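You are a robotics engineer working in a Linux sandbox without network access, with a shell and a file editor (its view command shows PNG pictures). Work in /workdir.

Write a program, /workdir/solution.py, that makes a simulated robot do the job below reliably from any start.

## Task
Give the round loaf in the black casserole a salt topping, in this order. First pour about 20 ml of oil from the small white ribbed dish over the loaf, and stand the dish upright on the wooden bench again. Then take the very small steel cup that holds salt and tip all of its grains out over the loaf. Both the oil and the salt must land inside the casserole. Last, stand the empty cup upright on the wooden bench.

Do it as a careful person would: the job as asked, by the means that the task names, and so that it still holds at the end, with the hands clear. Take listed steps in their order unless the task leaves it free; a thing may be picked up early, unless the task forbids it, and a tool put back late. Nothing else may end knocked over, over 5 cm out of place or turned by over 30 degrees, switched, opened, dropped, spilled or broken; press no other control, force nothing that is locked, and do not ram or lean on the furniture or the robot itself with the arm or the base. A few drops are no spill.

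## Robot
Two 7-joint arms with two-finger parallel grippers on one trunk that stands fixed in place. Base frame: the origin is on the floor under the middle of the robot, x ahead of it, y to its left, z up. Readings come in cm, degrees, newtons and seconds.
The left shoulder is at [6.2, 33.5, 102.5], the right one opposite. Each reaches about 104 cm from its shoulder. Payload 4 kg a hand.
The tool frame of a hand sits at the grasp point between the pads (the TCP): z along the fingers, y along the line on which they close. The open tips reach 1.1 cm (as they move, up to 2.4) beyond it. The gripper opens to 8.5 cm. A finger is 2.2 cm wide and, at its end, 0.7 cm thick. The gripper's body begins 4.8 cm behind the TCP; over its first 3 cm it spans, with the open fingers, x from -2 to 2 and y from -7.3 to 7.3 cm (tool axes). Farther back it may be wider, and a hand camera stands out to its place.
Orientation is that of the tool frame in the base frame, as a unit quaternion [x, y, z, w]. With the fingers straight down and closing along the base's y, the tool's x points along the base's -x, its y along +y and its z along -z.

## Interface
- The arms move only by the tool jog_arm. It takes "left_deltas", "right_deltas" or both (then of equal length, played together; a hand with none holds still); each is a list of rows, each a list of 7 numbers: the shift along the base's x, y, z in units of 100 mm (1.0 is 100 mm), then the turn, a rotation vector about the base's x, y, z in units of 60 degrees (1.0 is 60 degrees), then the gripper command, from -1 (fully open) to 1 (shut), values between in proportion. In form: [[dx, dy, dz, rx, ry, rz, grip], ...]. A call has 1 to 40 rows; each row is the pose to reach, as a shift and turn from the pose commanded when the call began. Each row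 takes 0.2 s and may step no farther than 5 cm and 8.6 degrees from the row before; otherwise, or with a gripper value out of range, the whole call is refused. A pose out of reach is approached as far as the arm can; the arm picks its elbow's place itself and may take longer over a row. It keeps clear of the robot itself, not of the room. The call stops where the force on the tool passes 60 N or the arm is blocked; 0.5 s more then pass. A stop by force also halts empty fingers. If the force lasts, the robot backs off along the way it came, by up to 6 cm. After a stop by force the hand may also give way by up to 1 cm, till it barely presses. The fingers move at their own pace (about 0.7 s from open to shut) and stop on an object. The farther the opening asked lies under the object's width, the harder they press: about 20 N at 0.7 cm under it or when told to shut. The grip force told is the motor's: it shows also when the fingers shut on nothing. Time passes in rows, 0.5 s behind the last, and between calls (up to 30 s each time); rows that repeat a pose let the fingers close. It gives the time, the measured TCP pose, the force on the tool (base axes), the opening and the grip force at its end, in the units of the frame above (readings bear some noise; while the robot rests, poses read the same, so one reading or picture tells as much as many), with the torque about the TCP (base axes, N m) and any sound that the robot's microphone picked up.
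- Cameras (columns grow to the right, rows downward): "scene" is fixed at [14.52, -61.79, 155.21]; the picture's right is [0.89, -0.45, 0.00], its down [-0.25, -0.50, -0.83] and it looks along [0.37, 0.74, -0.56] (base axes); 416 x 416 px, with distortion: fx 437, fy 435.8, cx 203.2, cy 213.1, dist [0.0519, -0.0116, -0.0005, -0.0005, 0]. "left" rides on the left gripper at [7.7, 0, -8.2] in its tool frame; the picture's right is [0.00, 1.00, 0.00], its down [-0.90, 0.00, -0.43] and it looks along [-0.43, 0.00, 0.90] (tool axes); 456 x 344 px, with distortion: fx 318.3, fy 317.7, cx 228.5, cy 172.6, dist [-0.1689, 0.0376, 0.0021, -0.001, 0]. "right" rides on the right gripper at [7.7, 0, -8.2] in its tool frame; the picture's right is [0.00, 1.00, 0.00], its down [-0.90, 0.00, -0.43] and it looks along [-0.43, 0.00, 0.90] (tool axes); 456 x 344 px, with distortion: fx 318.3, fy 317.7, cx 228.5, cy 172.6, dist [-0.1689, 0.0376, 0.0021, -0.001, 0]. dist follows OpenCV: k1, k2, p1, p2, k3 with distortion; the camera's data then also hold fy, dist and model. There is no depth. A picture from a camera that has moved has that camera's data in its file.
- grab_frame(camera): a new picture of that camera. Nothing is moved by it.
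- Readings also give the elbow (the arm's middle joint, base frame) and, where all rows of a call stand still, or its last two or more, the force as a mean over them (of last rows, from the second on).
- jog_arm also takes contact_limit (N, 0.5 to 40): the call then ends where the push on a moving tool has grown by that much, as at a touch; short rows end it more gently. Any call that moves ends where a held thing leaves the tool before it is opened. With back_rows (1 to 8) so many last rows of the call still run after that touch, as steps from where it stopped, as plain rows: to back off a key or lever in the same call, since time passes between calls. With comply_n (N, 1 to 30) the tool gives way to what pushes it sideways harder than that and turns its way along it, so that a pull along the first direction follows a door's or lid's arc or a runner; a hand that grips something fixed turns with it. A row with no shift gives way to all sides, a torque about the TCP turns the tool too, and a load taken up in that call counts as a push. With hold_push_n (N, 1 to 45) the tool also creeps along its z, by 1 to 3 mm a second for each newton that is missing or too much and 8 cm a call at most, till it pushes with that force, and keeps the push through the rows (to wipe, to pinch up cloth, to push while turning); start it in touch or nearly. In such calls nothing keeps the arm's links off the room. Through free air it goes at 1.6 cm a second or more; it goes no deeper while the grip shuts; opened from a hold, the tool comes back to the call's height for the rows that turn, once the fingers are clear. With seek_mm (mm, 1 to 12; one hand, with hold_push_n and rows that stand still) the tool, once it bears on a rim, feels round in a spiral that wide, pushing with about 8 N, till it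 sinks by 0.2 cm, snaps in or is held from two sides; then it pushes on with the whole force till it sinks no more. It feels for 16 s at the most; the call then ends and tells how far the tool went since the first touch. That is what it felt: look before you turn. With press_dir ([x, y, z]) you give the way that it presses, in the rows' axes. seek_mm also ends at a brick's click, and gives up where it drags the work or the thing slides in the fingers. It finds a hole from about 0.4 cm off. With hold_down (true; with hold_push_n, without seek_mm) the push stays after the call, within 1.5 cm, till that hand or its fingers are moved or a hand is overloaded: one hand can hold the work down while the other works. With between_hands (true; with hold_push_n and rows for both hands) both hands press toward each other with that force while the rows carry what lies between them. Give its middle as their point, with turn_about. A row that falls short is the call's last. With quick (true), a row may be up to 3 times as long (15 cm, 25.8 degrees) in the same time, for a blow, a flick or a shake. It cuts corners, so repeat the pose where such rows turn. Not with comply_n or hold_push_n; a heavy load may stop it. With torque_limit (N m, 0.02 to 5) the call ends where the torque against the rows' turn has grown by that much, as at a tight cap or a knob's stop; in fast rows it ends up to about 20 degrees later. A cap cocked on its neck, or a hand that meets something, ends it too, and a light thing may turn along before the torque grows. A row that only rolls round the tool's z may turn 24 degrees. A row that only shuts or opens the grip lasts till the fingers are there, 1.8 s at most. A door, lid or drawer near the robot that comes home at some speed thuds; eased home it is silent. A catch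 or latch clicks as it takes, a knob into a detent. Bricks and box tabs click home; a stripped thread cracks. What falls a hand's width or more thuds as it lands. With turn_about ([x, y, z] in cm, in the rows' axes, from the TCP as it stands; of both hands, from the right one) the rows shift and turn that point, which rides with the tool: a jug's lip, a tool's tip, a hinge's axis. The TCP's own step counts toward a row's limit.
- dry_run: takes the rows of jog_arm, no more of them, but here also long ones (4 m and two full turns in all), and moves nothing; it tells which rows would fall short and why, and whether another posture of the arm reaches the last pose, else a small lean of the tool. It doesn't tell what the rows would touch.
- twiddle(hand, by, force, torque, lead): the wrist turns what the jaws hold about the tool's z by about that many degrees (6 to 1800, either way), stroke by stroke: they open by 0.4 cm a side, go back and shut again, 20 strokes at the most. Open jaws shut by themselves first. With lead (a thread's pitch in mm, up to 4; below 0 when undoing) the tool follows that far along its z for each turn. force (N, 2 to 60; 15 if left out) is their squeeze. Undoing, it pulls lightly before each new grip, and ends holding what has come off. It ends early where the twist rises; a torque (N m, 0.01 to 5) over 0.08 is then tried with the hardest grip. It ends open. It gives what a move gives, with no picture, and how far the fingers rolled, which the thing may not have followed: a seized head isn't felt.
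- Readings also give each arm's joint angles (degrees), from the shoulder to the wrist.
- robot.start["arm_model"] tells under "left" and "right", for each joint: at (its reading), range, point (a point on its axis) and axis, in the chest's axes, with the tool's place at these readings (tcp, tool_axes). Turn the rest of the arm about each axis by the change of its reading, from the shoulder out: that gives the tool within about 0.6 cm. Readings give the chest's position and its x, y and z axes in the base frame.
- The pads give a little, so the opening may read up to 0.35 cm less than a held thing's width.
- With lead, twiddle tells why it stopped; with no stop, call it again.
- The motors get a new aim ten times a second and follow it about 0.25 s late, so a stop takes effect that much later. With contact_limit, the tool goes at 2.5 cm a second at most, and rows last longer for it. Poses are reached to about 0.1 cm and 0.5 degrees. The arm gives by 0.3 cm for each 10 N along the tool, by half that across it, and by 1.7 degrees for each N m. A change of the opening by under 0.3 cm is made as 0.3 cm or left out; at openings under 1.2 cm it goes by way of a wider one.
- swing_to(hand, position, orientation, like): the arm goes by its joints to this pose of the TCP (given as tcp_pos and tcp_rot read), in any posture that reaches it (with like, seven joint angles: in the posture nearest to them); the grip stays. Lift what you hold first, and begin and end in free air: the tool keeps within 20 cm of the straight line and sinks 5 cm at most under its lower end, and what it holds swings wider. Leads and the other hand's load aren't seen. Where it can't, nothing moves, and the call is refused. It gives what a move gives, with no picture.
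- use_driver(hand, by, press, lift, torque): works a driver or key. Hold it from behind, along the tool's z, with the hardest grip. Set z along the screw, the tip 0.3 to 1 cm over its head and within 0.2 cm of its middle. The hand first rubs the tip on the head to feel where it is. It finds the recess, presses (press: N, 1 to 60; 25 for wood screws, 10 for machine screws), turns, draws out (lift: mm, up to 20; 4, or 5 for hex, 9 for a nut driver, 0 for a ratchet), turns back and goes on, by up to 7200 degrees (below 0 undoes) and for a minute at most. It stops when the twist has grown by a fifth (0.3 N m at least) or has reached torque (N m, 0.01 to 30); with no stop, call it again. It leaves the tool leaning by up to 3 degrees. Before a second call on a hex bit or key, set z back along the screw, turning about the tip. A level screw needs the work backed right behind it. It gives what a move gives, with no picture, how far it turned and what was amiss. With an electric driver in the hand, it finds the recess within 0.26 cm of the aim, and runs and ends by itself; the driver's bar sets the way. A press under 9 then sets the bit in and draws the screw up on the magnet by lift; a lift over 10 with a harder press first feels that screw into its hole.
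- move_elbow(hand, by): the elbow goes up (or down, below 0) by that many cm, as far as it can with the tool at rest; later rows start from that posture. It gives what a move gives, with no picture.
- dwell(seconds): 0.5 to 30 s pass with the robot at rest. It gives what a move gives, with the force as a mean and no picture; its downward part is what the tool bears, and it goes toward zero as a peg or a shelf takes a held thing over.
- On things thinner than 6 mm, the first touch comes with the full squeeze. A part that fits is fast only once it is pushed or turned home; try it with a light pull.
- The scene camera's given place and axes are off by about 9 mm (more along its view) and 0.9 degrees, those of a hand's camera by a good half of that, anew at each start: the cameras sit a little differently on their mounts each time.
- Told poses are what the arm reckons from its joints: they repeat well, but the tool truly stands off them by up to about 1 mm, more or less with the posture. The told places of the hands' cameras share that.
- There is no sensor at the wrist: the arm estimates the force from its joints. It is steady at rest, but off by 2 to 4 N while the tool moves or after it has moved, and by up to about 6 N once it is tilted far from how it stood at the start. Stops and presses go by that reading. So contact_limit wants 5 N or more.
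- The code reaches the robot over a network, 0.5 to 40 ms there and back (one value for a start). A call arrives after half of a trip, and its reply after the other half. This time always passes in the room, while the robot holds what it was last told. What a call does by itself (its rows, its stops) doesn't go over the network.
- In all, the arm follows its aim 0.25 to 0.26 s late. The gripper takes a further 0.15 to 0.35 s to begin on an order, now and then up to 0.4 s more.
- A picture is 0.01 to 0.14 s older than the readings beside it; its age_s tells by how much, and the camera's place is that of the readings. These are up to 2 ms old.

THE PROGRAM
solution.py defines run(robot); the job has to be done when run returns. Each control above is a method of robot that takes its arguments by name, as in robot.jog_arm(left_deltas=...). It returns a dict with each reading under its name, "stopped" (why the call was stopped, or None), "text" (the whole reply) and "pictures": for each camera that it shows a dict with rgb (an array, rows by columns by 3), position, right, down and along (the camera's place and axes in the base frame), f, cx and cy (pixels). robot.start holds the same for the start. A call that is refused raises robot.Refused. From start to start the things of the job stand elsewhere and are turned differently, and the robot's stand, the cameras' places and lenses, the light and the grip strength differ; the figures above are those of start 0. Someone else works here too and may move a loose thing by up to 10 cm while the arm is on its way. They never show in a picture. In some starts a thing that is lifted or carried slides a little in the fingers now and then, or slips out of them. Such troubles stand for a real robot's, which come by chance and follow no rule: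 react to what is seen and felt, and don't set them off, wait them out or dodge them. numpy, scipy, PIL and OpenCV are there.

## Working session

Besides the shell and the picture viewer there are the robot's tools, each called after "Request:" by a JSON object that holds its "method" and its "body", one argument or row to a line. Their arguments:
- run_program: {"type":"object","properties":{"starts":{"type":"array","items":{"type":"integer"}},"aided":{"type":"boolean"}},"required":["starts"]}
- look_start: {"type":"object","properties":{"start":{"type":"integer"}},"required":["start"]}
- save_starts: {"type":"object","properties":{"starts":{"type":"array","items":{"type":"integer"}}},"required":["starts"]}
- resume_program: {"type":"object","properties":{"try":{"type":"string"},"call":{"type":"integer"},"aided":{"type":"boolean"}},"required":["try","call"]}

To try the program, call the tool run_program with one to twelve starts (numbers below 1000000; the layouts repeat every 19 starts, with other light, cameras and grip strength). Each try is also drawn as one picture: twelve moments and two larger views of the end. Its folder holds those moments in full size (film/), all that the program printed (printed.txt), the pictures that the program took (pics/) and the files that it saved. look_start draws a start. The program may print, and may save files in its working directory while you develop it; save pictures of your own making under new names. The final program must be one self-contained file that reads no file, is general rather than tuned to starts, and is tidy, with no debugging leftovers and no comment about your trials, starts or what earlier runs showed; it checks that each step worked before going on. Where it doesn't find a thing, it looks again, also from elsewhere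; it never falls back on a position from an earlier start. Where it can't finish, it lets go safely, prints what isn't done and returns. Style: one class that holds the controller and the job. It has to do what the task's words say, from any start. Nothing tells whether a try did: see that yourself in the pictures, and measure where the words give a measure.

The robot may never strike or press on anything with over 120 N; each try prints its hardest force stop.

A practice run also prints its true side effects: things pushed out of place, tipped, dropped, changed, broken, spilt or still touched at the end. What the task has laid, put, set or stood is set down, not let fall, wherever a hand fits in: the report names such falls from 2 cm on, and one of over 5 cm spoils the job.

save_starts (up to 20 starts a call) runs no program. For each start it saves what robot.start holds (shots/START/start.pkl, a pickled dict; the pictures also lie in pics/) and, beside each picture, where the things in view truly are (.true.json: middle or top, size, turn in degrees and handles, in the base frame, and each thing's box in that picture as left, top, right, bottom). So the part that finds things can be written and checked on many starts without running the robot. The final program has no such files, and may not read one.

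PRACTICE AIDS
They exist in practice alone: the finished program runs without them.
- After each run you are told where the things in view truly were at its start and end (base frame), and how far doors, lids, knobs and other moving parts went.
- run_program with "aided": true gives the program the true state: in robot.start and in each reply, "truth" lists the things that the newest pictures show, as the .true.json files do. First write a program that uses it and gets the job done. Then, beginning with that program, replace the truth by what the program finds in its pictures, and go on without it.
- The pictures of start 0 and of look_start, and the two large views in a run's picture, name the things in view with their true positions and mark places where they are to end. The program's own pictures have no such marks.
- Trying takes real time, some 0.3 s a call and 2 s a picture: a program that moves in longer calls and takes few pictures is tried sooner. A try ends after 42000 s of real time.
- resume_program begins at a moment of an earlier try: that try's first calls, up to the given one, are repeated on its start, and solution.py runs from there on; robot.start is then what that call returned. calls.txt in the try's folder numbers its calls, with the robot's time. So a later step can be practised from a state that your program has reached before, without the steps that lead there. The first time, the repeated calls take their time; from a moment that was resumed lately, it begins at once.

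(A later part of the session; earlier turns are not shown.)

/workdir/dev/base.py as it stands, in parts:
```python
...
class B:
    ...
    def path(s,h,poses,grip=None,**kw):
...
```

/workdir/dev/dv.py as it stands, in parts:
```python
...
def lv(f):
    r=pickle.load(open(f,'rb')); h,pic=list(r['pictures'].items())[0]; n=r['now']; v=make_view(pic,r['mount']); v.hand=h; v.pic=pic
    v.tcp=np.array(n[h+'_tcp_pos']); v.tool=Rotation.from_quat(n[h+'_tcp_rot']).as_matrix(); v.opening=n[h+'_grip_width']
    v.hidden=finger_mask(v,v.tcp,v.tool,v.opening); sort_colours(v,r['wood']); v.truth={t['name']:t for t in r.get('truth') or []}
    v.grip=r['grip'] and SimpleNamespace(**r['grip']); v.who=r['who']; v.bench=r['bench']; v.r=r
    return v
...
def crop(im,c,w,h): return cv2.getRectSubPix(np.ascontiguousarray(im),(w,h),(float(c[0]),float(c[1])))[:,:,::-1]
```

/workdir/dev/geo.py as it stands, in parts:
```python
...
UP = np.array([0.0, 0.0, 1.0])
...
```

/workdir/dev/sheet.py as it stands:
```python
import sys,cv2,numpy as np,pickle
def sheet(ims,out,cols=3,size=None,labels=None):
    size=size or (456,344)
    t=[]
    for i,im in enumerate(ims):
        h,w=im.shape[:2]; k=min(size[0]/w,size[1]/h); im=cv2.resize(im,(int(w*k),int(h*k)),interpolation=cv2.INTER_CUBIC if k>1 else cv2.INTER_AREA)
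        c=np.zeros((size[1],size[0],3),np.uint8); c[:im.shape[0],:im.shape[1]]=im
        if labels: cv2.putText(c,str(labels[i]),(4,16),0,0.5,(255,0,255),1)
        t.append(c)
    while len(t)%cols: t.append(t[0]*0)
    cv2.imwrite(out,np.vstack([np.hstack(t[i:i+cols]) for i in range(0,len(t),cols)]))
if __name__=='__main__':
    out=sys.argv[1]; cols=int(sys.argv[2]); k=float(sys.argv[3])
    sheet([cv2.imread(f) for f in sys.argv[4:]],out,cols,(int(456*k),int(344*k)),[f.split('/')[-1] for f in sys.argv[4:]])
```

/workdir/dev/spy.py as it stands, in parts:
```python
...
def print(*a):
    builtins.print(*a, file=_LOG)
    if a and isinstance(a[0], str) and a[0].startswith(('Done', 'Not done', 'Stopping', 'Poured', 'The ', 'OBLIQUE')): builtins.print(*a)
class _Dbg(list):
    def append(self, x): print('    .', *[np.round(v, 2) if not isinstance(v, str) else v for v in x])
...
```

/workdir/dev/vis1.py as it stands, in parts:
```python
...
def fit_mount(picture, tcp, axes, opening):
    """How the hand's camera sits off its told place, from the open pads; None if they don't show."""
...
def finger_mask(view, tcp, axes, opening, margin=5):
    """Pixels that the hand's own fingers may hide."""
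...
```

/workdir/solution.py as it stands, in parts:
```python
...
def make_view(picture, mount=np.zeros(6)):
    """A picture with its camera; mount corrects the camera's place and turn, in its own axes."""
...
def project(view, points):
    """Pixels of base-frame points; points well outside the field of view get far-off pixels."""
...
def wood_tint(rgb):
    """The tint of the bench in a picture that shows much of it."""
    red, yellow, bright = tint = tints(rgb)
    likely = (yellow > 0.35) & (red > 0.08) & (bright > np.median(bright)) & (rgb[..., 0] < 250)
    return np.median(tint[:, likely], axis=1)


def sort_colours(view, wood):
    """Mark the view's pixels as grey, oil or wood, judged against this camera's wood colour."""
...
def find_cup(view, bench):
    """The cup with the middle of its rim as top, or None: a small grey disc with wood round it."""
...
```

Request:
{"method": "run_program", "body": {
  "starts": [144,146,147,148,149,150,151,152,153,154,155,156]
}}

```text
start 144: the program ran to its end; ended at 210 s after 114 calls; force stops 0; side effects: none; picture: runs/041_start144/film.png
truly, at the start (base frame, cm): oil dish middle [60.6, -25.1, 89.3], turned -148.0 degrees; casserole middle [57.0, 7.0, 92.6], turned 0.0 degrees; timber bench top [63.0, -55.0, 87.0], turned -90.0 degrees; steel measuring cup middle [50.4, 26.2, 88.5], turned 39.0 degrees; jar lid middle [50.4, 42.0, 102.7], turned -90.0 degrees; cream mug middle [61.0, 40.4, 102.5], turned 100.0 degrees; wide starter jar middle [50.4, 42.0, 95.2], turned -90.0 degrees; sourdough loaf middle [56.9, 7.0, 91.0]; small ribbed bowl lid middle [63.6, 36.9, 96.9], turned -90.0 degrees
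truly, at the end (base frame, cm): oil dish middle [60.6, -25.1, 89.3], turned -150.0 degrees; casserole middle [57.0, 7.0, 92.6], turned 0.0 degrees; timber bench top [63.0, -55.0, 87.0], turned -90.0 degrees; steel measuring cup middle [50.2, 25.9, 88.5], turned 40.0 degrees; jar lid middle [50.4, 42.0, 102.7], turned -90.0 degrees; wide starter jar middle [50.4, 42.0, 95.2], turned -90.0 degrees; cream mug middle [61.0, 40.4, 102.5], turned 100.0 degrees; salt jar lid middle [56.7, -47.0, 94.7], turned -90.0 degrees; small sieve middle [50.7, -71.6, 106.5], turned -149.0 degrees; small ribbed bowl lid middle [63.6, 36.9, 96.9], turned -90.0 degrees; salt jar middle [56.7, -47.0, 91.1], turned -90.0 degrees; small ribbed bowl middle [63.6, 36.9, 92.2], turned -90.0 degrees; flour tub lid middle [57.6, -74.2, 104.7], turned -95.0 degrees
Poured 19.8 ml of oil; the dish stands on the bench.
The salt is tipped out; the empty cup stands on the bench.
Done.

start 146: the program ran to its end; ended at 206 s after 114 calls; force stops 0; side effects: none; picture: runs/041_start146/film.png
truly, at the start (base frame, cm): oil dish middle [60.3, -7.9, 89.3], turned -53.0 degrees; casserole middle [57.0, 12.0, 92.6], turned 0.0 degrees; timber bench top [63.0, -50.0, 87.0], turned -90.0 degrees; steel measuring cup middle [49.6, 32.5, 88.5], turned 57.0 degrees; jar lid middle [50.4, 47.0, 102.7], turned -90.0 degrees; sourdough loaf middle [56.9, 12.0, 91.0]; wide starter jar middle [50.4, 47.0, 95.2], turned -90.0 degrees; cream mug middle [61.0, 45.4, 102.5], turned 100.0 degrees
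truly, at the end (base frame, cm): oil dish middle [60.2, -8.0, 89.3], turned -53.0 degrees; casserole middle [57.0, 12.0, 92.6], turned 0.0 degrees; timber bench top [63.0, -50.0, 87.0], turned -90.0 degrees; steel measuring cup middle [49.7, 32.3, 88.5], turned 59.0 degrees; jar lid middle [50.4, 47.0, 102.7], turned -90.0 degrees; wide starter jar middle [50.4, 47.0, 95.2], turned -90.0 degrees; small sieve middle [50.7, -66.6, 106.5], turned -149.0 degrees; cream mug middle [61.0, 45.4, 102.5], turned 100.0 degrees; salt jar lid middle [56.7, -42.0, 94.7], turned -90.0 degrees; small ribbed bowl lid middle [63.6, 41.9, 96.9], turned -90.0 degrees; salt jar middle [56.7, -42.0, 91.1], turned -90.0 degrees; red box lid middle [62.5, -66.9, 109.5], turned -95.0 degrees; flour tub lid middle [57.6, -69.2, 104.7], turned -95.0 degrees; small bran box middle [62.5, -66.9, 107.4], turned -95.0 degrees; small ribbed bowl middle [63.6, 41.9, 92.2], turned -90.0 degrees
truly, parts that move: thermometer box flap turns from 0 (shut) to 170 (open) degrees: -0 at the start, -0 to -0 on the way, -0 at the end
Poured 19.5 ml of oil; the dish stands on the bench.
The salt is tipped out; the empty cup stands on the bench.
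Done.

start 147: the program ran to its end; ended at 282 s after 153 calls; force stops 0; side effects: none; picture: runs/041_start147/film.png
truly, at the start (base frame, cm): oil dish middle [60.6, -29.9, 89.3], turned 116.0 degrees; casserole middle [62.0, 2.0, 92.6], turned 0.0 degrees; timber bench top [68.0, -60.0, 87.0], turned -90.0 degrees; steel measuring cup middle [61.4, 19.3, 88.5], turned 22.0 degrees; jar lid middle [55.4, 37.0, 102.7], turned -90.0 degrees; wide starter jar middle [55.4, 37.0, 95.2], turned -90.0 degrees; cream mug middle [66.0, 35.4, 102.5], turned 100.0 degrees; sourdough loaf middle [61.9, 2.0, 91.0]
truly, at the end (base frame, cm): oil dish middle [60.9, -30.1, 89.3], turned 118.0 degrees; casserole middle [62.0, 2.0, 92.6], turned 0.0 degrees; timber bench top [68.0, -60.0, 87.0], turned -90.0 degrees; steel measuring cup middle [61.0, 19.1, 88.5], turned 15.0 degrees; jar lid middle [55.4, 37.0, 102.7], turned -90.0 degrees; wide starter jar middle [55.4, 37.0, 95.2], turned -90.0 degrees; cream mug middle [66.0, 35.4, 102.5], turned 100.0 degrees; salt jar lid middle [61.7, -52.0, 94.7], turned -90.0 degrees; small sieve middle [55.7, -76.6, 106.5], turned -149.0 degrees; salt jar middle [61.7, -52.0, 91.1], turned -90.0 degrees
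truly, parts that move: thermometer box flap turns from 0 (shut) to 170 (open) degrees: -0 at the start, -0 to -0 on the way, -0 at the end
Poured 19.6 ml of oil; the dish stands on the bench.
The salt is tipped out; the empty cup stands on the bench.
Done.

start 148: the program ran to its end; ended at 298 s after 166 calls; force stops 0; side effects: none; picture: runs/041_start148/film.png
truly, at the start (base frame, cm): oil dish middle [47.7, -20.2, 89.3], turned -180.0 degrees; casserole middle [57.0, 7.0, 92.6], turned 0.0 degrees; timber bench top [63.0, -55.0, 87.0], turned -90.0 degrees; steel measuring cup middle [42.2, 26.5, 88.5], turned -4.0 degrees; jar lid middle [50.4, 42.0, 102.7], turned -90.0 degrees; sourdough loaf middle [56.9, 7.0, 91.0]; cream mug middle [61.0, 40.4, 102.5], turned 100.0 degrees; wide starter jar middle [50.4, 42.0, 95.2], turned -90.0 degrees; small ribbed bowl lid middle [63.6, 36.9, 96.9], turned -90.0 degrees
truly, at the end (base frame, cm): oil dish middle [47.8, -20.2, 89.3], turned 177.0 degrees; casserole middle [57.0, 7.0, 92.6], turned 0.0 degrees; timber bench top [63.0, -55.0, 87.0], turned -90.0 degrees; steel measuring cup middle [44.3, 25.8, 88.5], turned -18.0 degrees; jar lid middle [50.4, 42.0, 102.7], turned -90.0 degrees; wide starter jar middle [50.4, 42.0, 95.2], turned -90.0 degrees; cream mug middle [61.0, 40.4, 102.5], turned 100.0 degrees; salt jar lid middle [56.7, -47.0, 94.7], turned -90.0 degrees; small sieve middle [50.7, -71.6, 106.5], turned -149.0 degrees; small ribbed bowl lid middle [63.6, 36.9, 96.9], turned -90.0 degrees; salt jar middle [56.7, -47.0, 91.1], turned -90.0 degrees; red box lid middle [62.5, -71.9, 109.5], turned -95.0 degrees; small ribbed bowl middle [63.6, 36.9, 92.2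], turned -90.0 degrees; flour tub lid middle [57.6, -74.2, 104.7], turned -95.0 degrees
Poured 19.5 ml of oil; the dish stands on the bench.
The salt is tipped out; the empty cup stands on the bench.
Done.

start 149: the program ran to its end; ended at 208 s after 114 calls; force stops 0; side effects: none; picture: runs/041_start149/film.png
truly, at the start (base frame, cm): oil dish middle [55.1, -7.3, 89.3], turned -94.0 degrees; casserole middle [57.0, 12.0, 92.6], turned 0.0 degrees; steel measuring cup middle [45.0, 35.0, 88.5], turned 113.0 degrees; jar lid middle [50.4, 47.0, 102.7], turned -90.0 degrees; sourdough loaf middle [56.9, 12.0, 91.0]; wide starter jar middle [50.4, 47.0, 95.2], turned -90.0 degrees; cream mug middle [61.0, 45.4, 102.5], turned 100.0 degrees; process poster board middle [79.7, 5.6, 123.0], turned -90.0 degrees
truly, at the end (base frame, cm): oil dish middle [55.3, -7.3, 89.3], turned -95.0 degrees; casserole middle [57.0, 12.0, 92.6], turned 0.0 degrees; steel measuring cup middle [44.9, 34.9, 88.5], turned 111.0 degrees; jar lid middle [50.4, 47.0, 102.7], turned -90.0 degrees; wide starter jar middle [50.4, 47.0, 95.2], turned -90.0 degrees; small sieve middle [50.7, -66.6, 106.5], turned -149.0 degrees; cream mug middle [61.0, 45.4, 102.5], turned 100.0 degrees; salt jar lid middle [56.7, -42.0, 94.7], turned -90.0 degrees; small ribbed bowl lid middle [63.6, 41.9, 96.9], turned -90.0 degrees; salt jar middle [56.7, -42.0, 91.1], turned -90.0 degrees; flour tub lid middle [57.6, -69.2, 104.7], turned -95.0 degrees; small ribbed bowl middle [63.6, 41.9, 92.2], turned -90.0 degrees
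Poured 19.6 ml of oil; the dish stands on the bench.
The salt is tipped out; the empty cup stands on the bench.
Done.

start 150: the program ran to its end; ended at 294 s after 165 calls; force stops 0; side effects: none; picture: runs/041_start150/film.png
truly, at the start (base frame, cm): oil dish middle [57.0, -27.0, 89.3], turned 93.0 degrees; casserole middle [57.0, 7.0, 92.6], turned 0.0 degrees; timber bench top [63.0, -55.0, 87.0], turned -90.0 degrees; steel measuring cup middle [46.8, 25.1, 88.5], turned 74.0 degrees; jar lid middle [50.4, 42.0, 102.7], turned -90.0 degrees; wide starter jar middle [50.4, 42.0, 95.2], turned -90.0 degrees; cream mug middle [61.0, 40.4, 102.5], turned 100.0 degrees; sourdough loaf middle [56.9, 7.0, 91.0]; small ribbed bowl lid middle [63.6, 36.9, 96.9], turned -90.0 degrees
truly, at the end (base frame, cm): oil dish middle [57.0, -26.9, 89.3], turned 92.0 degrees; casserole middle [57.0, 7.0, 92.6], turned 0.0 degrees; timber bench top [63.0, -55.0, 87.0], turned -90.0 degrees; steel measuring cup middle [46.5, 24.5, 88.5], turned 75.0 degrees; jar lid middle [50.4, 42.0, 102.7], turned -90.0 degrees; wide starter jar middle [50.4, 42.0, 95.2], turned -90.0 degrees; cream mug middle [61.0, 40.4, 102.5], turned 100.0 degrees; salt jar lid middle [56.7, -47.0, 94.7], turned -90.0 degrees; small sieve middle [50.7, -71.6, 106.5], turned -149.0 degrees; small ribbed bowl lid middle [63.6, 36.9, 96.9], turned -90.0 degrees; salt jar middle [56.7, -47.0, 91.1], turned -90.0 degrees; red box lid middle [62.5, -71.9, 109.5], turned -95.0 degrees; small ribbed bowl middle [63.6, 36.9, 92.2], turned -90.0 degrees; flour tub lid middle [57.6, -74.2, 104.7], turned -95.0 degrees
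Poured 20.3 ml of oil; the dish stands on the bench.
The salt is tipped out; the empty cup stands on the bench.
Done.

start 151: the program ran to its end; ended at 295 s after 165 calls; force stops 0; side effects: none; picture: runs/041_start151/film.png
truly, at the start (base frame, cm): oil dish middle [63.7, -17.0, 89.3], turned 137.0 degrees; casserole middle [62.0, 7.0, 92.6], turned 0.0 degrees; timber bench top [68.0, -55.0, 87.0], turned -90.0 degrees; steel measuring cup middle [50.2, 25.3, 88.5], turned -13.0 degrees; jar lid middle [55.4, 42.0, 102.7], turned -90.0 degrees; sourdough loaf middle [61.9, 7.0, 91.0]; wide starter jar middle [55.4, 42.0, 95.2], turned -90.0 degrees
truly, at the end (base frame, cm): oil dish middle [63.8, -17.0, 89.3], turned 137.0 degrees; casserole middle [62.0, 7.0, 92.6], turned 0.0 degrees; timber bench top [68.0, -55.0, 87.0], turned -90.0 degrees; steel measuring cup middle [50.0, 24.5, 88.5], turned -14.0 degrees; jar lid middle [55.4, 42.0, 102.7], turned -90.0 degrees; wide starter jar middle [55.4, 42.0, 95.2], turned -90.0 degrees; cream mug middle [66.0, 40.4, 102.5], turned 100.0 degrees; salt jar lid middle [61.7, -47.0, 94.7], turned -90.0 degrees; small sieve middle [55.7, -71.6, 106.5], turned -149.0 degrees; salt jar middle [61.7, -47.0, 91.1], turned -90.0 degrees; small ribbed bowl lid middle [68.6, 36.9, 96.9], turned -90.0 degrees
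truly, parts that move: thermometer box flap turns from 0 (shut) to 170 (open) degrees: -0 at the start, -0 to -0 on the way, -0 at the end
Poured 19.3 ml of oil; the dish stands on the bench.
The salt is tipped out; the empty cup stands on the bench.
Done.

start 152: the program ran to its end; ended at 236 s after 140 calls; force stops 0; side effects: none; picture: runs/041_start152/film.png
truly, at the start (base frame, cm): oil dish middle [51.4, -25.1, 89.3], turned -65.0 degrees; casserole middle [57.0, 2.0, 92.6], turned 0.0 degrees; timber bench top [63.0, -60.0, 87.0], turned -90.0 degrees; steel measuring cup middle [49.9, 26.3, 88.5], turned -107.0 degrees; jar lid middle [50.4, 37.0, 102.7], turned -90.0 degrees; cream mug middle [61.0, 35.4, 102.5], turned 100.0 degrees; wide starter jar middle [50.4, 37.0, 95.2], turned -90.0 degrees; sourdough loaf middle [56.9, 2.0, 91.0]; small ribbed bowl lid middle [63.6, 31.9, 96.9], turned -90.0 degrees; process poster board middle [79.7, -4.4, 123.0], turned -90.0 degrees
truly, at the end (base frame, cm): oil dish middle [51.5, -25.2, 89.3], turned -63.0 degrees; casserole middle [57.0, 2.0, 92.6], turned 0.0 degrees; timber bench top [63.0, -60.0, 87.0], turned -90.0 degrees; steel measuring cup middle [49.9, 25.7, 88.5], turned -108.0 degrees; jar lid middle [50.4, 37.0, 102.7], turned -90.0 degrees; wide starter jar middle [50.4, 37.0, 95.2], turned -90.0 degrees; cream mug middle [61.0, 35.4, 102.5], turned 100.0 degrees; salt jar lid middle [56.7, -52.0, 94.7], turned -90.0 degrees; small ribbed bowl lid middle [63.6, 31.9, 96.9], turned -90.0 degrees; salt jar middle [56.7, -52.0, 91.1], turned -90.0 degrees; small sieve middle [50.7, -76.6, 106.5], turned -149.0 degrees; recipe sign middle [76.6, -37.7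, 104.0], turned -90.0 degrees; small ribbed bowl middle [63.6, 31.9, 92.2], turned -90.0 degrees
Poured 19.1 ml of oil; the dish stands on the bench.
The salt is tipped out; the empty cup stands on the bench.
Done.

start 153: the program ran to its end; ended at 206 s after 114 calls; force stops 0; side effects: none; picture: runs/041_start153/film.png
truly, at the start (base frame, cm): oil dish middle [55.7, -13.8, 89.3], turned -70.0 degrees; casserole middle [52.0, 7.0, 92.6], turned 0.0 degrees; steel measuring cup middle [40.4, 31.0, 88.5], turned 25.0 degrees; jar lid middle [45.4, 42.0, 102.7], turned -90.0 degrees; cream mug middle [56.0, 40.4, 102.5], turned 100.0 degrees; process poster board middle [74.7, 0.6, 123.0], turned -90.0 degrees; sourdough loaf middle [51.9, 7.0, 91.0]; wide starter jar middle [45.4, 42.0, 95.2], turned -90.0 degrees; small ribbed bowl lid middle [58.6, 36.9, 96.9], turned -90.0 degrees; recipe sign middle [71.6, -32.7, 104.0], turned -90.0 degrees
truly, at the end (base frame, cm): oil dish middle [55.6, -13.8, 89.3], turned -70.0 degrees; casserole middle [52.0, 7.0, 92.6], turned 0.0 degrees; timber bench top [58.0, -55.0, 87.0], turned -90.0 degrees; steel measuring cup middle [40.4, 30.7, 88.5], turned 21.0 degrees; jar lid middle [45.4, 42.0, 102.7], turned -90.0 degrees; cream mug middle [56.0, 40.4, 102.5], turned 100.0 degrees; wide starter jar middle [45.4, 42.0, 95.2], turned -90.0 degrees; salt jar lid middle [51.7, -47.0, 94.7], turned -90.0 degrees; small sieve middle [45.7, -71.6, 106.5], turned -149.0 degrees; small ribbed bowl lid middle [58.6, 36.9, 96.9], turned -90.0 degrees; salt jar middle [51.7, -47.0, 91.1], turned -90.0 degrees; small ribbed bowl middle [58.6, 36.9, 92.2], turned -90.0 degrees; red box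 lid middle [57.5, -71.9, 109.5], turned -95.0 degrees; recipe sign middle [71.6, -32.7, 104.0], turned -90.0 degrees; flour tub lid middle [52.6, -74.2, 104.7], turned -95.0 degrees; small bran box middle [57.5, -71.9, 107.4], turned -95.0 degrees
truly, parts that move: thermometer box flap turns from 0 (shut) to 170 (open) degrees: -0 at the start, -0 to -0 on the way, -0 at the end
Poured 19.8 ml of oil; the dish stands on the bench.
The salt is tipped out; the empty cup stands on the bench.
Done.

start 154: the program ran to its end; ended at 357 s after 205 calls; force stops 0; side effects: none; picture: runs/041_start154/film.png
truly, at the start (base frame, cm): oil dish middle [49.5, -16.2, 89.3], turned -139.0 degrees; casserole middle [57.0, 12.0, 92.6], turned 0.0 degrees; steel measuring cup middle [43.4, 28.9, 88.5], turned -82.0 degrees; jar lid middle [50.4, 47.0, 102.7], turned -90.0 degrees; sourdough loaf middle [56.9, 12.0, 91.0]; cream mug middle [61.0, 45.4, 102.5], turned 100.0 degrees; wide starter jar middle [50.4, 47.0, 95.2], turned -90.0 degrees; process poster board middle [79.7, 5.6, 123.0], turned -90.0 degrees
truly, at the end (base frame, cm): oil dish middle [49.6, -16.4, 89.3], turned -140.0 degrees; casserole middle [57.0, 12.0, 92.6], turned 0.0 degrees; steel measuring cup middle [51.0, 26.4, 88.5], turned -81.0 degrees; jar lid middle [50.4, 47.0, 102.7], turned -90.0 degrees; small sieve middle [50.7, -66.6, 106.5], turned -149.0 degrees; wide starter jar middle [50.4, 47.0, 95.2], turned -90.0 degrees; cream mug middle [61.0, 45.4, 102.5], turned 100.0 degrees; salt jar lid middle [56.7, -42.0, 94.7], turned -90.0 degrees; small ribbed bowl lid middle [63.6, 41.9, 96.9], turned -90.0 degrees; salt jar middle [56.7, -42.0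, 91.1], turned -90.0 degrees; flour tub lid middle [57.6, -69.2, 104.7], turned -95.0 degrees; small ribbed bowl middle [63.6, 41.9, 92.2], turned -90.0 degrees
Poured 19.1 ml of oil; the dish stands on the bench.
The salt is tipped out; the empty cup stands on the bench.
Done.

start 155: the program ran to its end; ended at 208 s after 115 calls; force stops 0; side effects: none; picture: runs/041_start155/film.png
truly, at the start (base frame, cm): oil dish middle [40.7, -22.7, 89.3], turned 35.0 degrees; casserole middle [52.0, 2.0, 92.6], turned 0.0 degrees; timber bench top [58.0, -60.0, 87.0], turned -90.0 degrees; steel measuring cup middle [41.9, 24.4, 88.5], turned -80.0 degrees; jar lid middle [45.4, 37.0, 102.7], turned -90.0 degrees; cream mug middle [56.0, 35.4, 102.5], turned 100.0 degrees; wide starter jar middle [45.4, 37.0, 95.2], turned -90.0 degrees; sourdough loaf middle [51.9, 2.0, 91.0]; small ribbed bowl lid middle [58.6, 31.9, 96.9], turned -90.0 degrees; process poster board middle [74.7, -4.4, 123.0], turned -90.0 degrees; small ribbed bowl middle [58.6, 31.9, 92.2], turned -90.0 degrees
truly, at the end (base frame, cm): oil dish middle [42.2, -22.6, 89.3], turned 32.0 degrees; casserole middle [52.0, 2.0, 92.6], turned 0.0 degrees; timber bench top [58.0, -60.0, 87.0], turned -90.0 degrees; steel measuring cup middle [41.8, 24.2, 88.5], turned -81.0 degrees; jar lid middle [45.4, 37.0, 102.7], turned -90.0 degrees; wide starter jar middle [45.4, 37.0, 95.2], turned -90.0 degrees; cream mug middle [56.0, 35.4, 102.5], turned 100.0 degrees; salt jar lid middle [51.7, -52.0, 94.7], turned -90.0 degrees; small ribbed bowl lid middle [58.6, 31.9, 96.9], turned -90.0 degrees; salt jar middle [51.7, -52.0, 91.1], turned -90.0 degrees; small sieve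 middle [45.7, -76.6, 106.5], turned -149.0 degrees; recipe sign middle [71.6, -37.7, 104.0], turned -90.0 degrees; small ribbed bowl middle [58.6, 31.9, 92.2], turned -90.0 degrees
Poured 19.1 ml of oil; the dish stands on the bench.
The salt is tipped out; the empty cup stands on the bench.
Done.

start 156: the program ran to its end; ended at 263 s after 150 calls; force stops 0; side effects: none; picture: runs/041_start156/film.png
truly, at the start (base frame, cm): oil dish middle [53.2, -35.3, 89.3], turned -103.0 degrees; casserole middle [57.0, 7.0, 92.6], turned 0.0 degrees; steel measuring cup middle [45.6, 31.2, 88.5], turned -121.0 degrees; jar lid middle [50.4, 42.0, 102.7], turned -90.0 degrees; sourdough loaf middle [56.9, 7.0, 91.0]; cream mug middle [61.0, 40.4, 102.5], turned 100.0 degrees; wide starter jar middle [50.4, 42.0, 95.2], turned -90.0 degrees; small ribbed bowl lid middle [63.6, 36.9, 96.9], turned -90.0 degrees
truly, at the end (base frame, cm): oil dish middle [53.3, -35.3, 89.3], turned -101.0 degrees; casserole middle [57.0, 7.0, 92.6], turned 0.0 degrees; steel measuring cup middle [45.3, 30.9, 88.5], turned -120.0 degrees; jar lid middle [50.4, 42.0, 102.7], turned -90.0 degrees; wide starter jar middle [50.4, 42.0, 95.2], turned -90.0 degrees; cream mug middle [61.0, 40.4, 102.5], turned 100.0 degrees; salt jar lid middle [56.7, -47.0, 94.7], turned -90.0 degrees; small ribbed bowl lid middle [63.6, 36.9, 96.9], turned -90.0 degrees; salt jar middle [56.7, -47.0, 91.1], turned -90.0 degrees; small ribbed bowl middle [63.6, 36.9, 92.2], turned -90.0 degrees; flour tub lid middle [57.6, -74.2, 104.7], turned -95.0 degrees
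Poured 20.9 ml of oil; the dish stands on the bench.
The salt is tipped out; the empty cup stands on the bench.
Done.
```

```bash
cd /workdir; cmp solution.py runs/041_start156/solution.py && echo same; ls runs/041_start154/film; cat > dev/t39.py <<'EOF'
import sys,glob,json; sys.path[:0]=['/workdir','/workdir/dev']
from solution import *
from sheet import sheet
from PIL import Image
def load(f):
    p=json.load(open(f[:-4]+'.json')); p['rgb']=np.array(Image.open(f).convert('RGB')); return p
def view(d,f,h):
    v=make_view(load(f)); v.hidden=np.zeros(v.rgb.shape[:2],bool); sort_colours(v,wood_tint(load(f'{d}/pics/000_{h}.png')['rgb'])); return v
ims=[];labs=[];ends=[];el=[]
for d in sorted(glob.glob('runs/041_*')):
    for f in sorted(glob.glob(d+'/pics/*_left.png'))[2:]:
        v=view(d,f,'left')
        if v.axes[2,2]>-0.995: continue
        c=find_cup(v,87.0)
        close=v.eye[2]<119; last=f==sorted(glob.glob(d+'/pics/*_left.png'))[-1]
        if c is None or v.eye[2]<108 or abs(v.axes[0,0])>0.05: continue
        print(d[-3:],f[-12:-9],round(v.eye[2]),np.round(c.top,1),c.empty)
        if not close and c.empty: continue
        q=project(v,c.top); n=int(2300/(v.eye[2]-90))
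        ims.append(cv2.getRectSubPix(v.rgb,(n,n),(float(q[0]),float(q[1])))[:,:,::-1]); labs.append(f"{d[-3:]} call {f[-12:-9]}"+(' LAST' if last else ''))
    e=cv2.imread(sorted(glob.glob(d+'/film/*'))[-1]); el.append(d[-3:]); ends.append(e)
sheet(ims,'dev/v.png',7,(210,210),labs); print(ends[0].shape)
EOF
python3 dev/t39.py
```

```text
same
00_0s.png
01_21s.png
02_49s.png
03_71s.png
04_89s.png
05_116s.png
06_139s.png
07_176s.png
08_206s.png
09_242s.png
10_306s.png
11_357s.png
144 134 124 [50.6 26.3 90.2] True
144 137 110 [50.5 26.2 90.2] True
146 133 123 [49.3 32.5 90.1] True
146 136 110 [49.4 32.4 90.3] True
147 178 123 [61.1 19.5 90.1] True
147 181 110 [61.1 19.5 90. ] True
148 135 123 [44.5 26.1 89.5] False
148 138 110 [44.6 26.  89.3] False
148 142 123 [44.6 26.1 89.4] False
148 192 123 [44.3 25.8 89.4] True
148 195 110 [44.4 25.7 89.4] True
149 134 124 [45.2 34.7 90.9] True
149 137 110 [45.1 34.8 91.2] True
150 134 123 [46.7 24.4 89.9] False
150 137 110 [46.7 24.3 89.9] False
150 140 123 [46.7 24.4 89.9] False
150 191 123 [46.6 24.1 89.9] True
150 194 110 [46.6 24.  89.9] True
151 134 123 [49.7 25.1 89.7] False
151 137 110 [49.8 25.1 89.6] False
151 141 123 [49.7 25.1 89.7] False
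151 191 124 [49.6 24.7 89.7] True
151 195 110 [49.7 24.7 89.6] True
152 108 123 [50.  27.  90.1] False
152 110 123 [50.1 27.  90.1] False
152 162 123 [50.  26.7 90.1] True
152 165 110 [49.8 26.6 90.1] True
153 134 123 [40.6 31.3 89.5] True
153 137 110 [40.5 31.2 89.5] True
154 156 123 [50.9 26.2 89. ] False
154 171 123 [50.9 26.2 88.9] False
154 185 123 [50.9 26.2 88.9] False
154 235 123 [50.9 26.2 89. ] False
155 135 123 [41.8 24.  89.9] False
155 138 109 [41.7 23.9 89.9] False
156 120 123 [45.6 30.8 89.8] False
156 122 123 [45.6 30.9 89.8] False
156 173 123 [45.6 30.8 89.8] True
156 176 110 [45.5 30.7 89.7] True
(400, 640, 3)
```

View /workdir/dev/v.png

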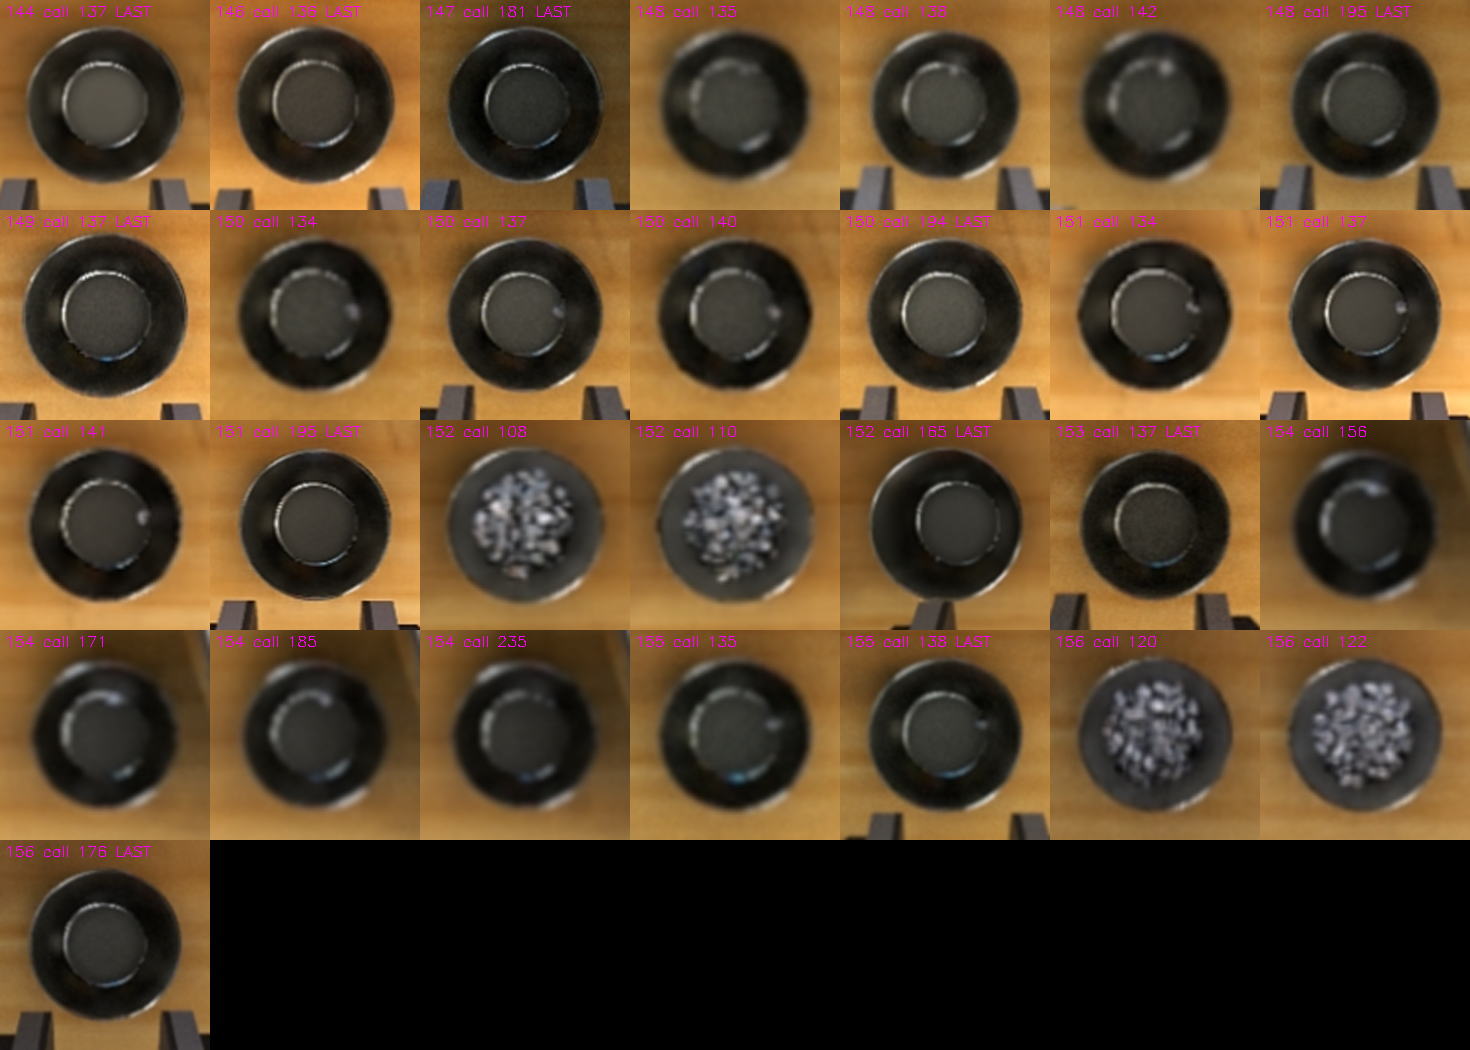

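View /workdir/runs/041_start154/film.png

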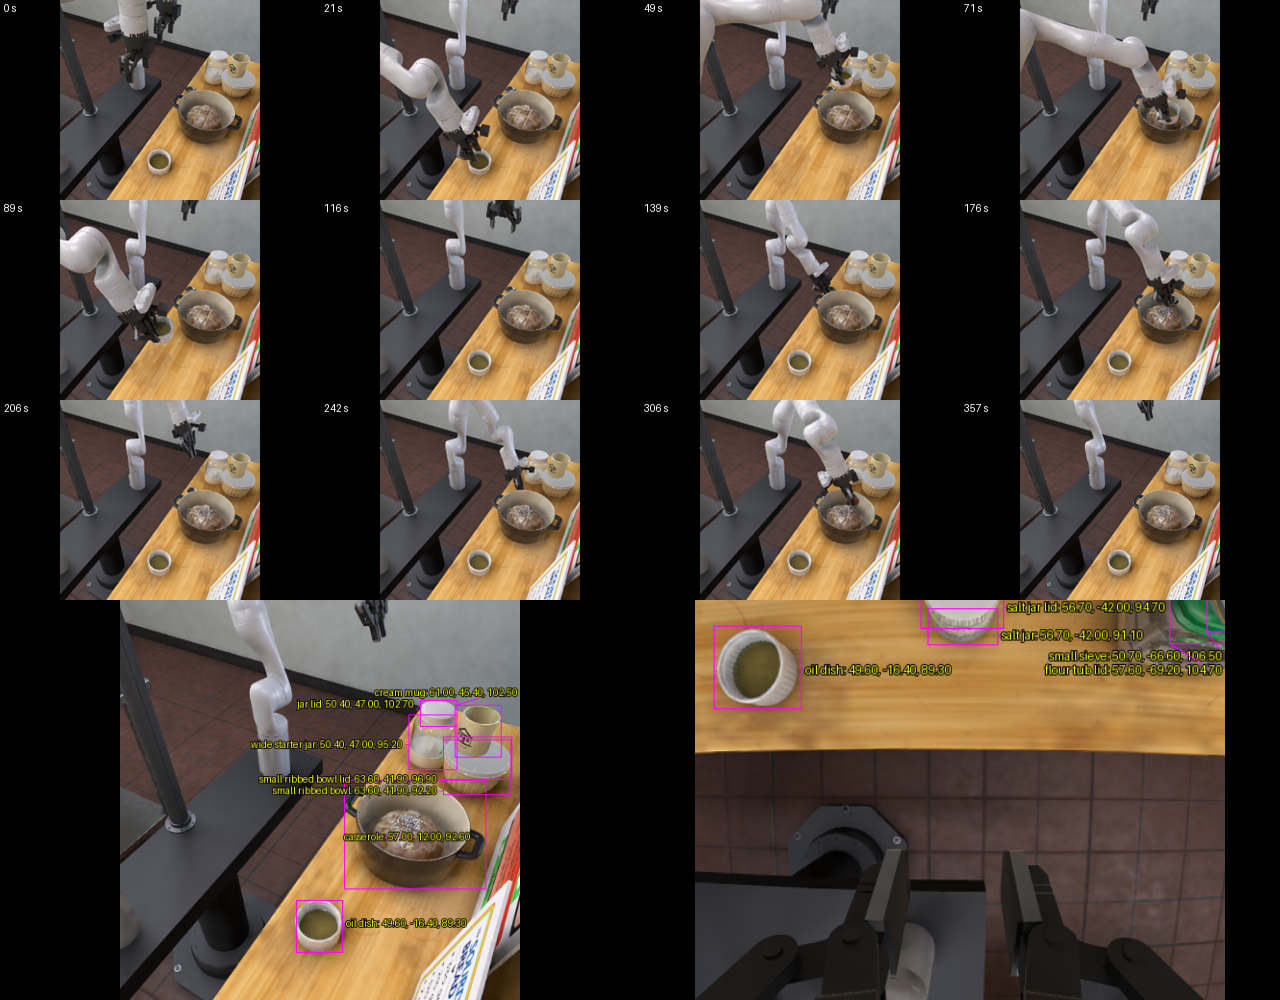

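```bash
cd /workdir; cat > dev/t40.py <<'EOF'
exec(open('dev/dv.py').read())
import json
from PIL import Image
A=lambda q:np.array([q['right'],q['down'],q['along']]).T
for d in sorted(glob.glob('runs/040_*'))[:4]:
    v=lv(sorted(glob.glob(d+'/p*.pkl'))[-1]); off=(np.array(v.pic['position'])-v.tcp)@v.tool; M=v.tool.T@A(v.pic); print(off,M[:,2])
def load(f):
    p=json.load(open(f[:-4]+'.json')); p['rgb']=np.array(Image.open(f).convert('RGB')); return p
data=[]
for d in sorted(glob.glob('runs/041_*')):
    p0=load(d+'/pics/000_left.png'); T=A(p0)@M.T; mount=fit_mount(p0,p0['position']-T@off,T,8.51); wood=wood_tint(p0['rgb'])
    for f in sorted(glob.glob(d+'/pics/*_left.png'))[2:]:
        p=load(f); T=A(p)@M.T
        if p['along'][2]>-0.995 or abs(p['right'][0])>0.05 or p['position'][2]<108: continue
        v=make_view(p,mount); v.hidden=finger_mask(v,p['position']-T@off,T,2.4); sort_colours(v,wood)
        DEBUG.clear(); c=find_cup(v,87.0)
        print(f[-21:-18],f[-12:-9],round(v.eye[2]),c and (np.round(c.top,1),bool(c.empty)),[np.round(x[1:],3) for x in DEBUG])
        if c: data.append((f[-21:-18]+' '+f[-12:-9],v,c.top))
pickle.dump(data,open('dev/d41.pkl','wb'))
ims=[];labs=[]
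for l,v,t in data:
    if l[:3] in('154','155'):
        n=int(1700/(v.eye[2]-90)); ims.append(np.clip(crop(v.rgb,project(v,t-2*UP),n,n)*1.7,0,255).astype(np.uint8)); labs.append(l)
sheet(ims,'dev/v.png',4,(330,330),labs)
EOF
python3 dev/t40.py; tail -100 runs/041_start154/calls.txt | cut -c1-60 | tr '\n' ';' | cut -c1-2500
```

```text
[ 7.61 -0.01 -7.93] [-0.43 -0.    0.9 ]
[ 7.61 -0.01 -7.96] [-0.43 -0.    0.9 ]
[ 7.62 -0.03 -8.  ] [-0.43  0.    0.9 ]
[ 7.59 -0.04 -7.99] [-0.43 -0.    0.9 ]
144 134 123 (array([50.4, 26. , 90. ]), True) [array([0.99, 1.  ]), array([0.04, 0.21])]
144 137 110 (array([50.3, 25.9, 90. ]), True) [array([0.96, 1.  ]), array([0.04, 0.12])]
146 133 123 (array([49.8, 32.3, 89.8]), True) [array([0.98, 1.  ]), array([0.06, 0.21])]
146 136 109 (array([49.8, 32.3, 89.9]), True) [array([0.96, 1.  ]), array([0.05, 0.12])]
147 178 123 (array([61. , 19.2, 90. ]), True) [array([0.92, 1.  ]), array([0.09, 0.21])]
147 181 110 (array([61. , 19.1, 89.9]), True) [array([0.92, 1.  ]), array([0.07, 0.12])]
148 135 124 (array([44.8, 26.1, 89.8]), False) [array([0.98, 1.  ]), array([0.27, 0.22])]
148 138 110 (array([44.7, 26.1, 89.9]), False) [array([0.97, 1.  ]), array([0.27, 0.12])]
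148 142 124 (array([44.8, 26.2, 89.8]), False) [array([0.99, 1.  ]), array([0.49, 0.22])]
148 192 124 (array([44.6, 25.8, 89.8]), True) [array([0.96, 1.  ]), array([0.11, 0.22])]
148 195 110 (array([44.5, 25.8, 89.9]), True) [array([0.92, 1.  ]), array([0.05, 0.12])]
149 134 122 (array([45. , 34.8, 90. ]), True) [array([0.97, 1.  ]), array([0.09, 0.21])]
149 137 109 (array([45. , 34.8, 89.9]), True) [array([0.96, 1.  ]), array([0.07, 0.11])]
150 134 123 (array([46.9, 24.7, 90. ]), False) [array([0.96, 1.  ]), array([0.37, 0.21])]
150 137 110 (array([46.8, 24.7, 90. ]), False) [array([0.96, 1.  ]), array([0.39, 0.12])]
150 140 123 (array([46.9, 24.7, 90. ]), False) [array([0.94, 1.  ]), array([0.22, 0.21])]
150 191 123 (array([46.8, 24.4, 90. ]), True) [array([0.94, 1.  ]), array([0.06, 0.21])]
150 194 110 (array([46.7, 24.4, 90. ]), True) [array([0.98, 1.  ]), array([0.06, 0.12])]
151 134 124 (array([50.3, 24.9, 89.9]), False) [array([0.97, 1.  ]), array([0.71, 0.22])]
151 137 110 (array([50.2, 24.9, 89.9]), False) [array([0.98, 1.  ]), array([0.47, 0.12])]
151 141 124 (array([50.3, 24.9, 89.9]), False) [array([0.97, 1.  ]), array([0.86, 0.22])]
151 191 124 (array([50.1, 24.5, 89.9]), True) [array([0.97, 1.  ]), array([0.04, 0.22])]
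151 195 110 (array([50.1, 24.5, 89.9]), True) [array([0.95, 1.  ]), array([0.04, 0.12])]
152 108 123 (array([50.2, 26.1, 90. ]), False) [array([1., 1.]), array([0.73, 0.21])]
152 110 123 (array([50.2, 26.1, 90. ]), False) [array([1., 1.]), array([0.69, 0.21])]
152 162 123 (array([50.2, 25.8, 90. ]), True) [array([0.94, 1.  ]), array([0.05, 0.21])]
152 165 110 (array([50. , 25.7, 90. ]), True) [array([0.92, 1.  ]), array([0.04, 0.12])]
153 134 124 (array([40.6, 30.8, 89.8]), True) [array([0.96, 1.  ]), array([0.08, 0.22])]
153 137 110 (array([40.5, 30.7, 89.9]), True) [array([0.89, 1.  ]), array([0.09, 0.12])]
154 135 124 (array([44.8, 28.4, 89.4]), False) [array([0.97, 1.  ]), array([0.56, 0.22])]
154 138 110 (array([44.7, 28.5, 89.4]), False) [array([0.96, 1.  ]), array([0.34, 0.13])]
154 142 124 (array([44.8, 28.4, 89.5]), False) [array([0.98, 1.  ]), array([0.52, 0.22])]
154 156 124 (array([51.3, 26.3, 89.7]), False) [array([0.72, 1.  ]), array([0.77, 0.22])]
154 171 124 (array([51.3, 26.3, 89.6]), False) [array([0.8, 1. ]), array([0.69, 0.22])]
154 185 124 (array([51.3, 26.3, 89.7]), False) [array([0.76, 1.  ]), array([0.63, 0.22])]
154 235 124 (array([51.2, 26.3, 89.8]), False) [array([0.72, 1.  ]), array([0.26, 0.22])]
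154 238 110 (array([51.1, 26.4, 89.5]), True) [array([0.84, 0.58]), array([0.84, 1.  ]), array([0.04, 0.12])]
155 135 123 (array([41.9, 24.1, 89.9]), False) [array([0.95, 1.  ]), array([0.32, 0.21])]
155 138 109 (array([41.9, 24.2, 89.9]), True) [array([0.94, 1.  ]), array([0.11, 0.12])]
156 120 123 (array([45.5, 30.9, 90. ]), False) [array([1., 1.]), array([0.56, 0.21])]
156 122 123 (array([45.5, 30.9, 89.9]), False) [array([1., 1.]), array([0.58, 0.21])]
156 173 123 (array([45.5, 30.8, 90. ]), True) [array([0.96, 1.  ]), array([0.06, 0.21])]
156 176 110 (array([45.4, 30.8, 90. ]), True) [array([0.94, 1.  ]), array([0.06, 0.12])]
106 193.4 s jog_arm;107 195.6 s jog_arm;108 197.3 s jog_arm;109 197.3 s grab_frame;110 197.4 s dry_run;111 203.5 s jog_arm;112 203.5 s grab_frame;113 205.3 s jog_arm;114 206.2 s jog_arm;115 206.2 s grab_frame;116 206.3 s dry_run;117 207.8 s jog_arm;118 209.0 s jog_arm;119 214.0 s jog_arm;120 217.1 s jog_arm;121 217.1 s grab_frame;122 220.4 s jog_arm;123 220.4 s grab_frame;124 221.9 s jog_arm;125 223.4 s jog_arm;126 225.6 s jog_arm;127 227.3 s jog_arm;128 227.3 s grab_frame;129 227.4 s dry_run;130 229.1 s jog_arm;131 230.2 s jog_arm;132 235.1 s jog_arm;133 238.2 s jog_arm;134 238.2 s grab_frame;135 241.5 s jog_arm;136 241.5 s grab_frame;137 243.1 s jog_arm;138 244.6 s jog_arm;139 246.7 s jog_arm;140 248.2 s jog_arm;141 248.2 s grab_frame;142 248.3 s dry_run;143 250.1 s jog_arm;144 251.2 s jog_arm;145 256.1 s jog_arm;146 259.2 s jog_arm;147 259.2 s grab_frame;148 262.5 s jog_arm;149 262.5 s grab_frame;150 264.1 s jog_arm;151 265.6 s jog_arm;152 267.7 s jog_arm;153 269.2 s jog_arm;154 269.2 s grab_frame;155 269.3 s dry_run;156 270.9 s jog_arm;157 272.0 s jog_arm;158 276.9 s jog_arm;159 280.0 s jog_arm;160 280.0 s grab_frame;161 283.3 s jog_arm;162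 283.3 s grab_frame;163 284.3 s jog_arm;164 285.6 s jog_arm;165 287.1 s jog_arm;166 288.8 s jog_arm;167 288.8 s grab_frame;168 290.0 s jog_arm;169 292.5 s jog_arm;170 292.5 s grab_frame;171 292.6 s dry_run;172 294.9 s jog_arm;173 297.4 s jog_arm;174 297.4 s grab_frame;175 297.5 s grab_frame;176 297.6 s dry_run;177 298.7 s jog_arm;178 300.2 s jog_arm;179 305.7 s jog_arm;180 314.3 s jog_arm;181 318.6 s jog_arm;182 324.2 s jog_arm;183 324.2 s dry_run;184 325.7 s jog_arm;185 328.0 s jog_arm;186 329.5 s jog_arm;187 330.9 s jog_arm;188 330.9 s grab_frame;189 331.0 s dry_run;190 334.1 s jog_arm;191 334.1 s grab_frame;192 334.2 s dry_run;193 337.3 s jog_arm;194 338.8 s jog_arm;195 340.3 s jog_arm;196 341.8 s jog_arm;197 343.9 s jog_arm;198 345.6 s jog_arm;199 345.7 s grab_frame;200 345.8 s dry_run;201 351.9 s jog_arm;202 351.9 s grab_frame;203 353.7 s jog_arm;204 354.6 s jog_arm;205 356.9 s jog_arm;
```

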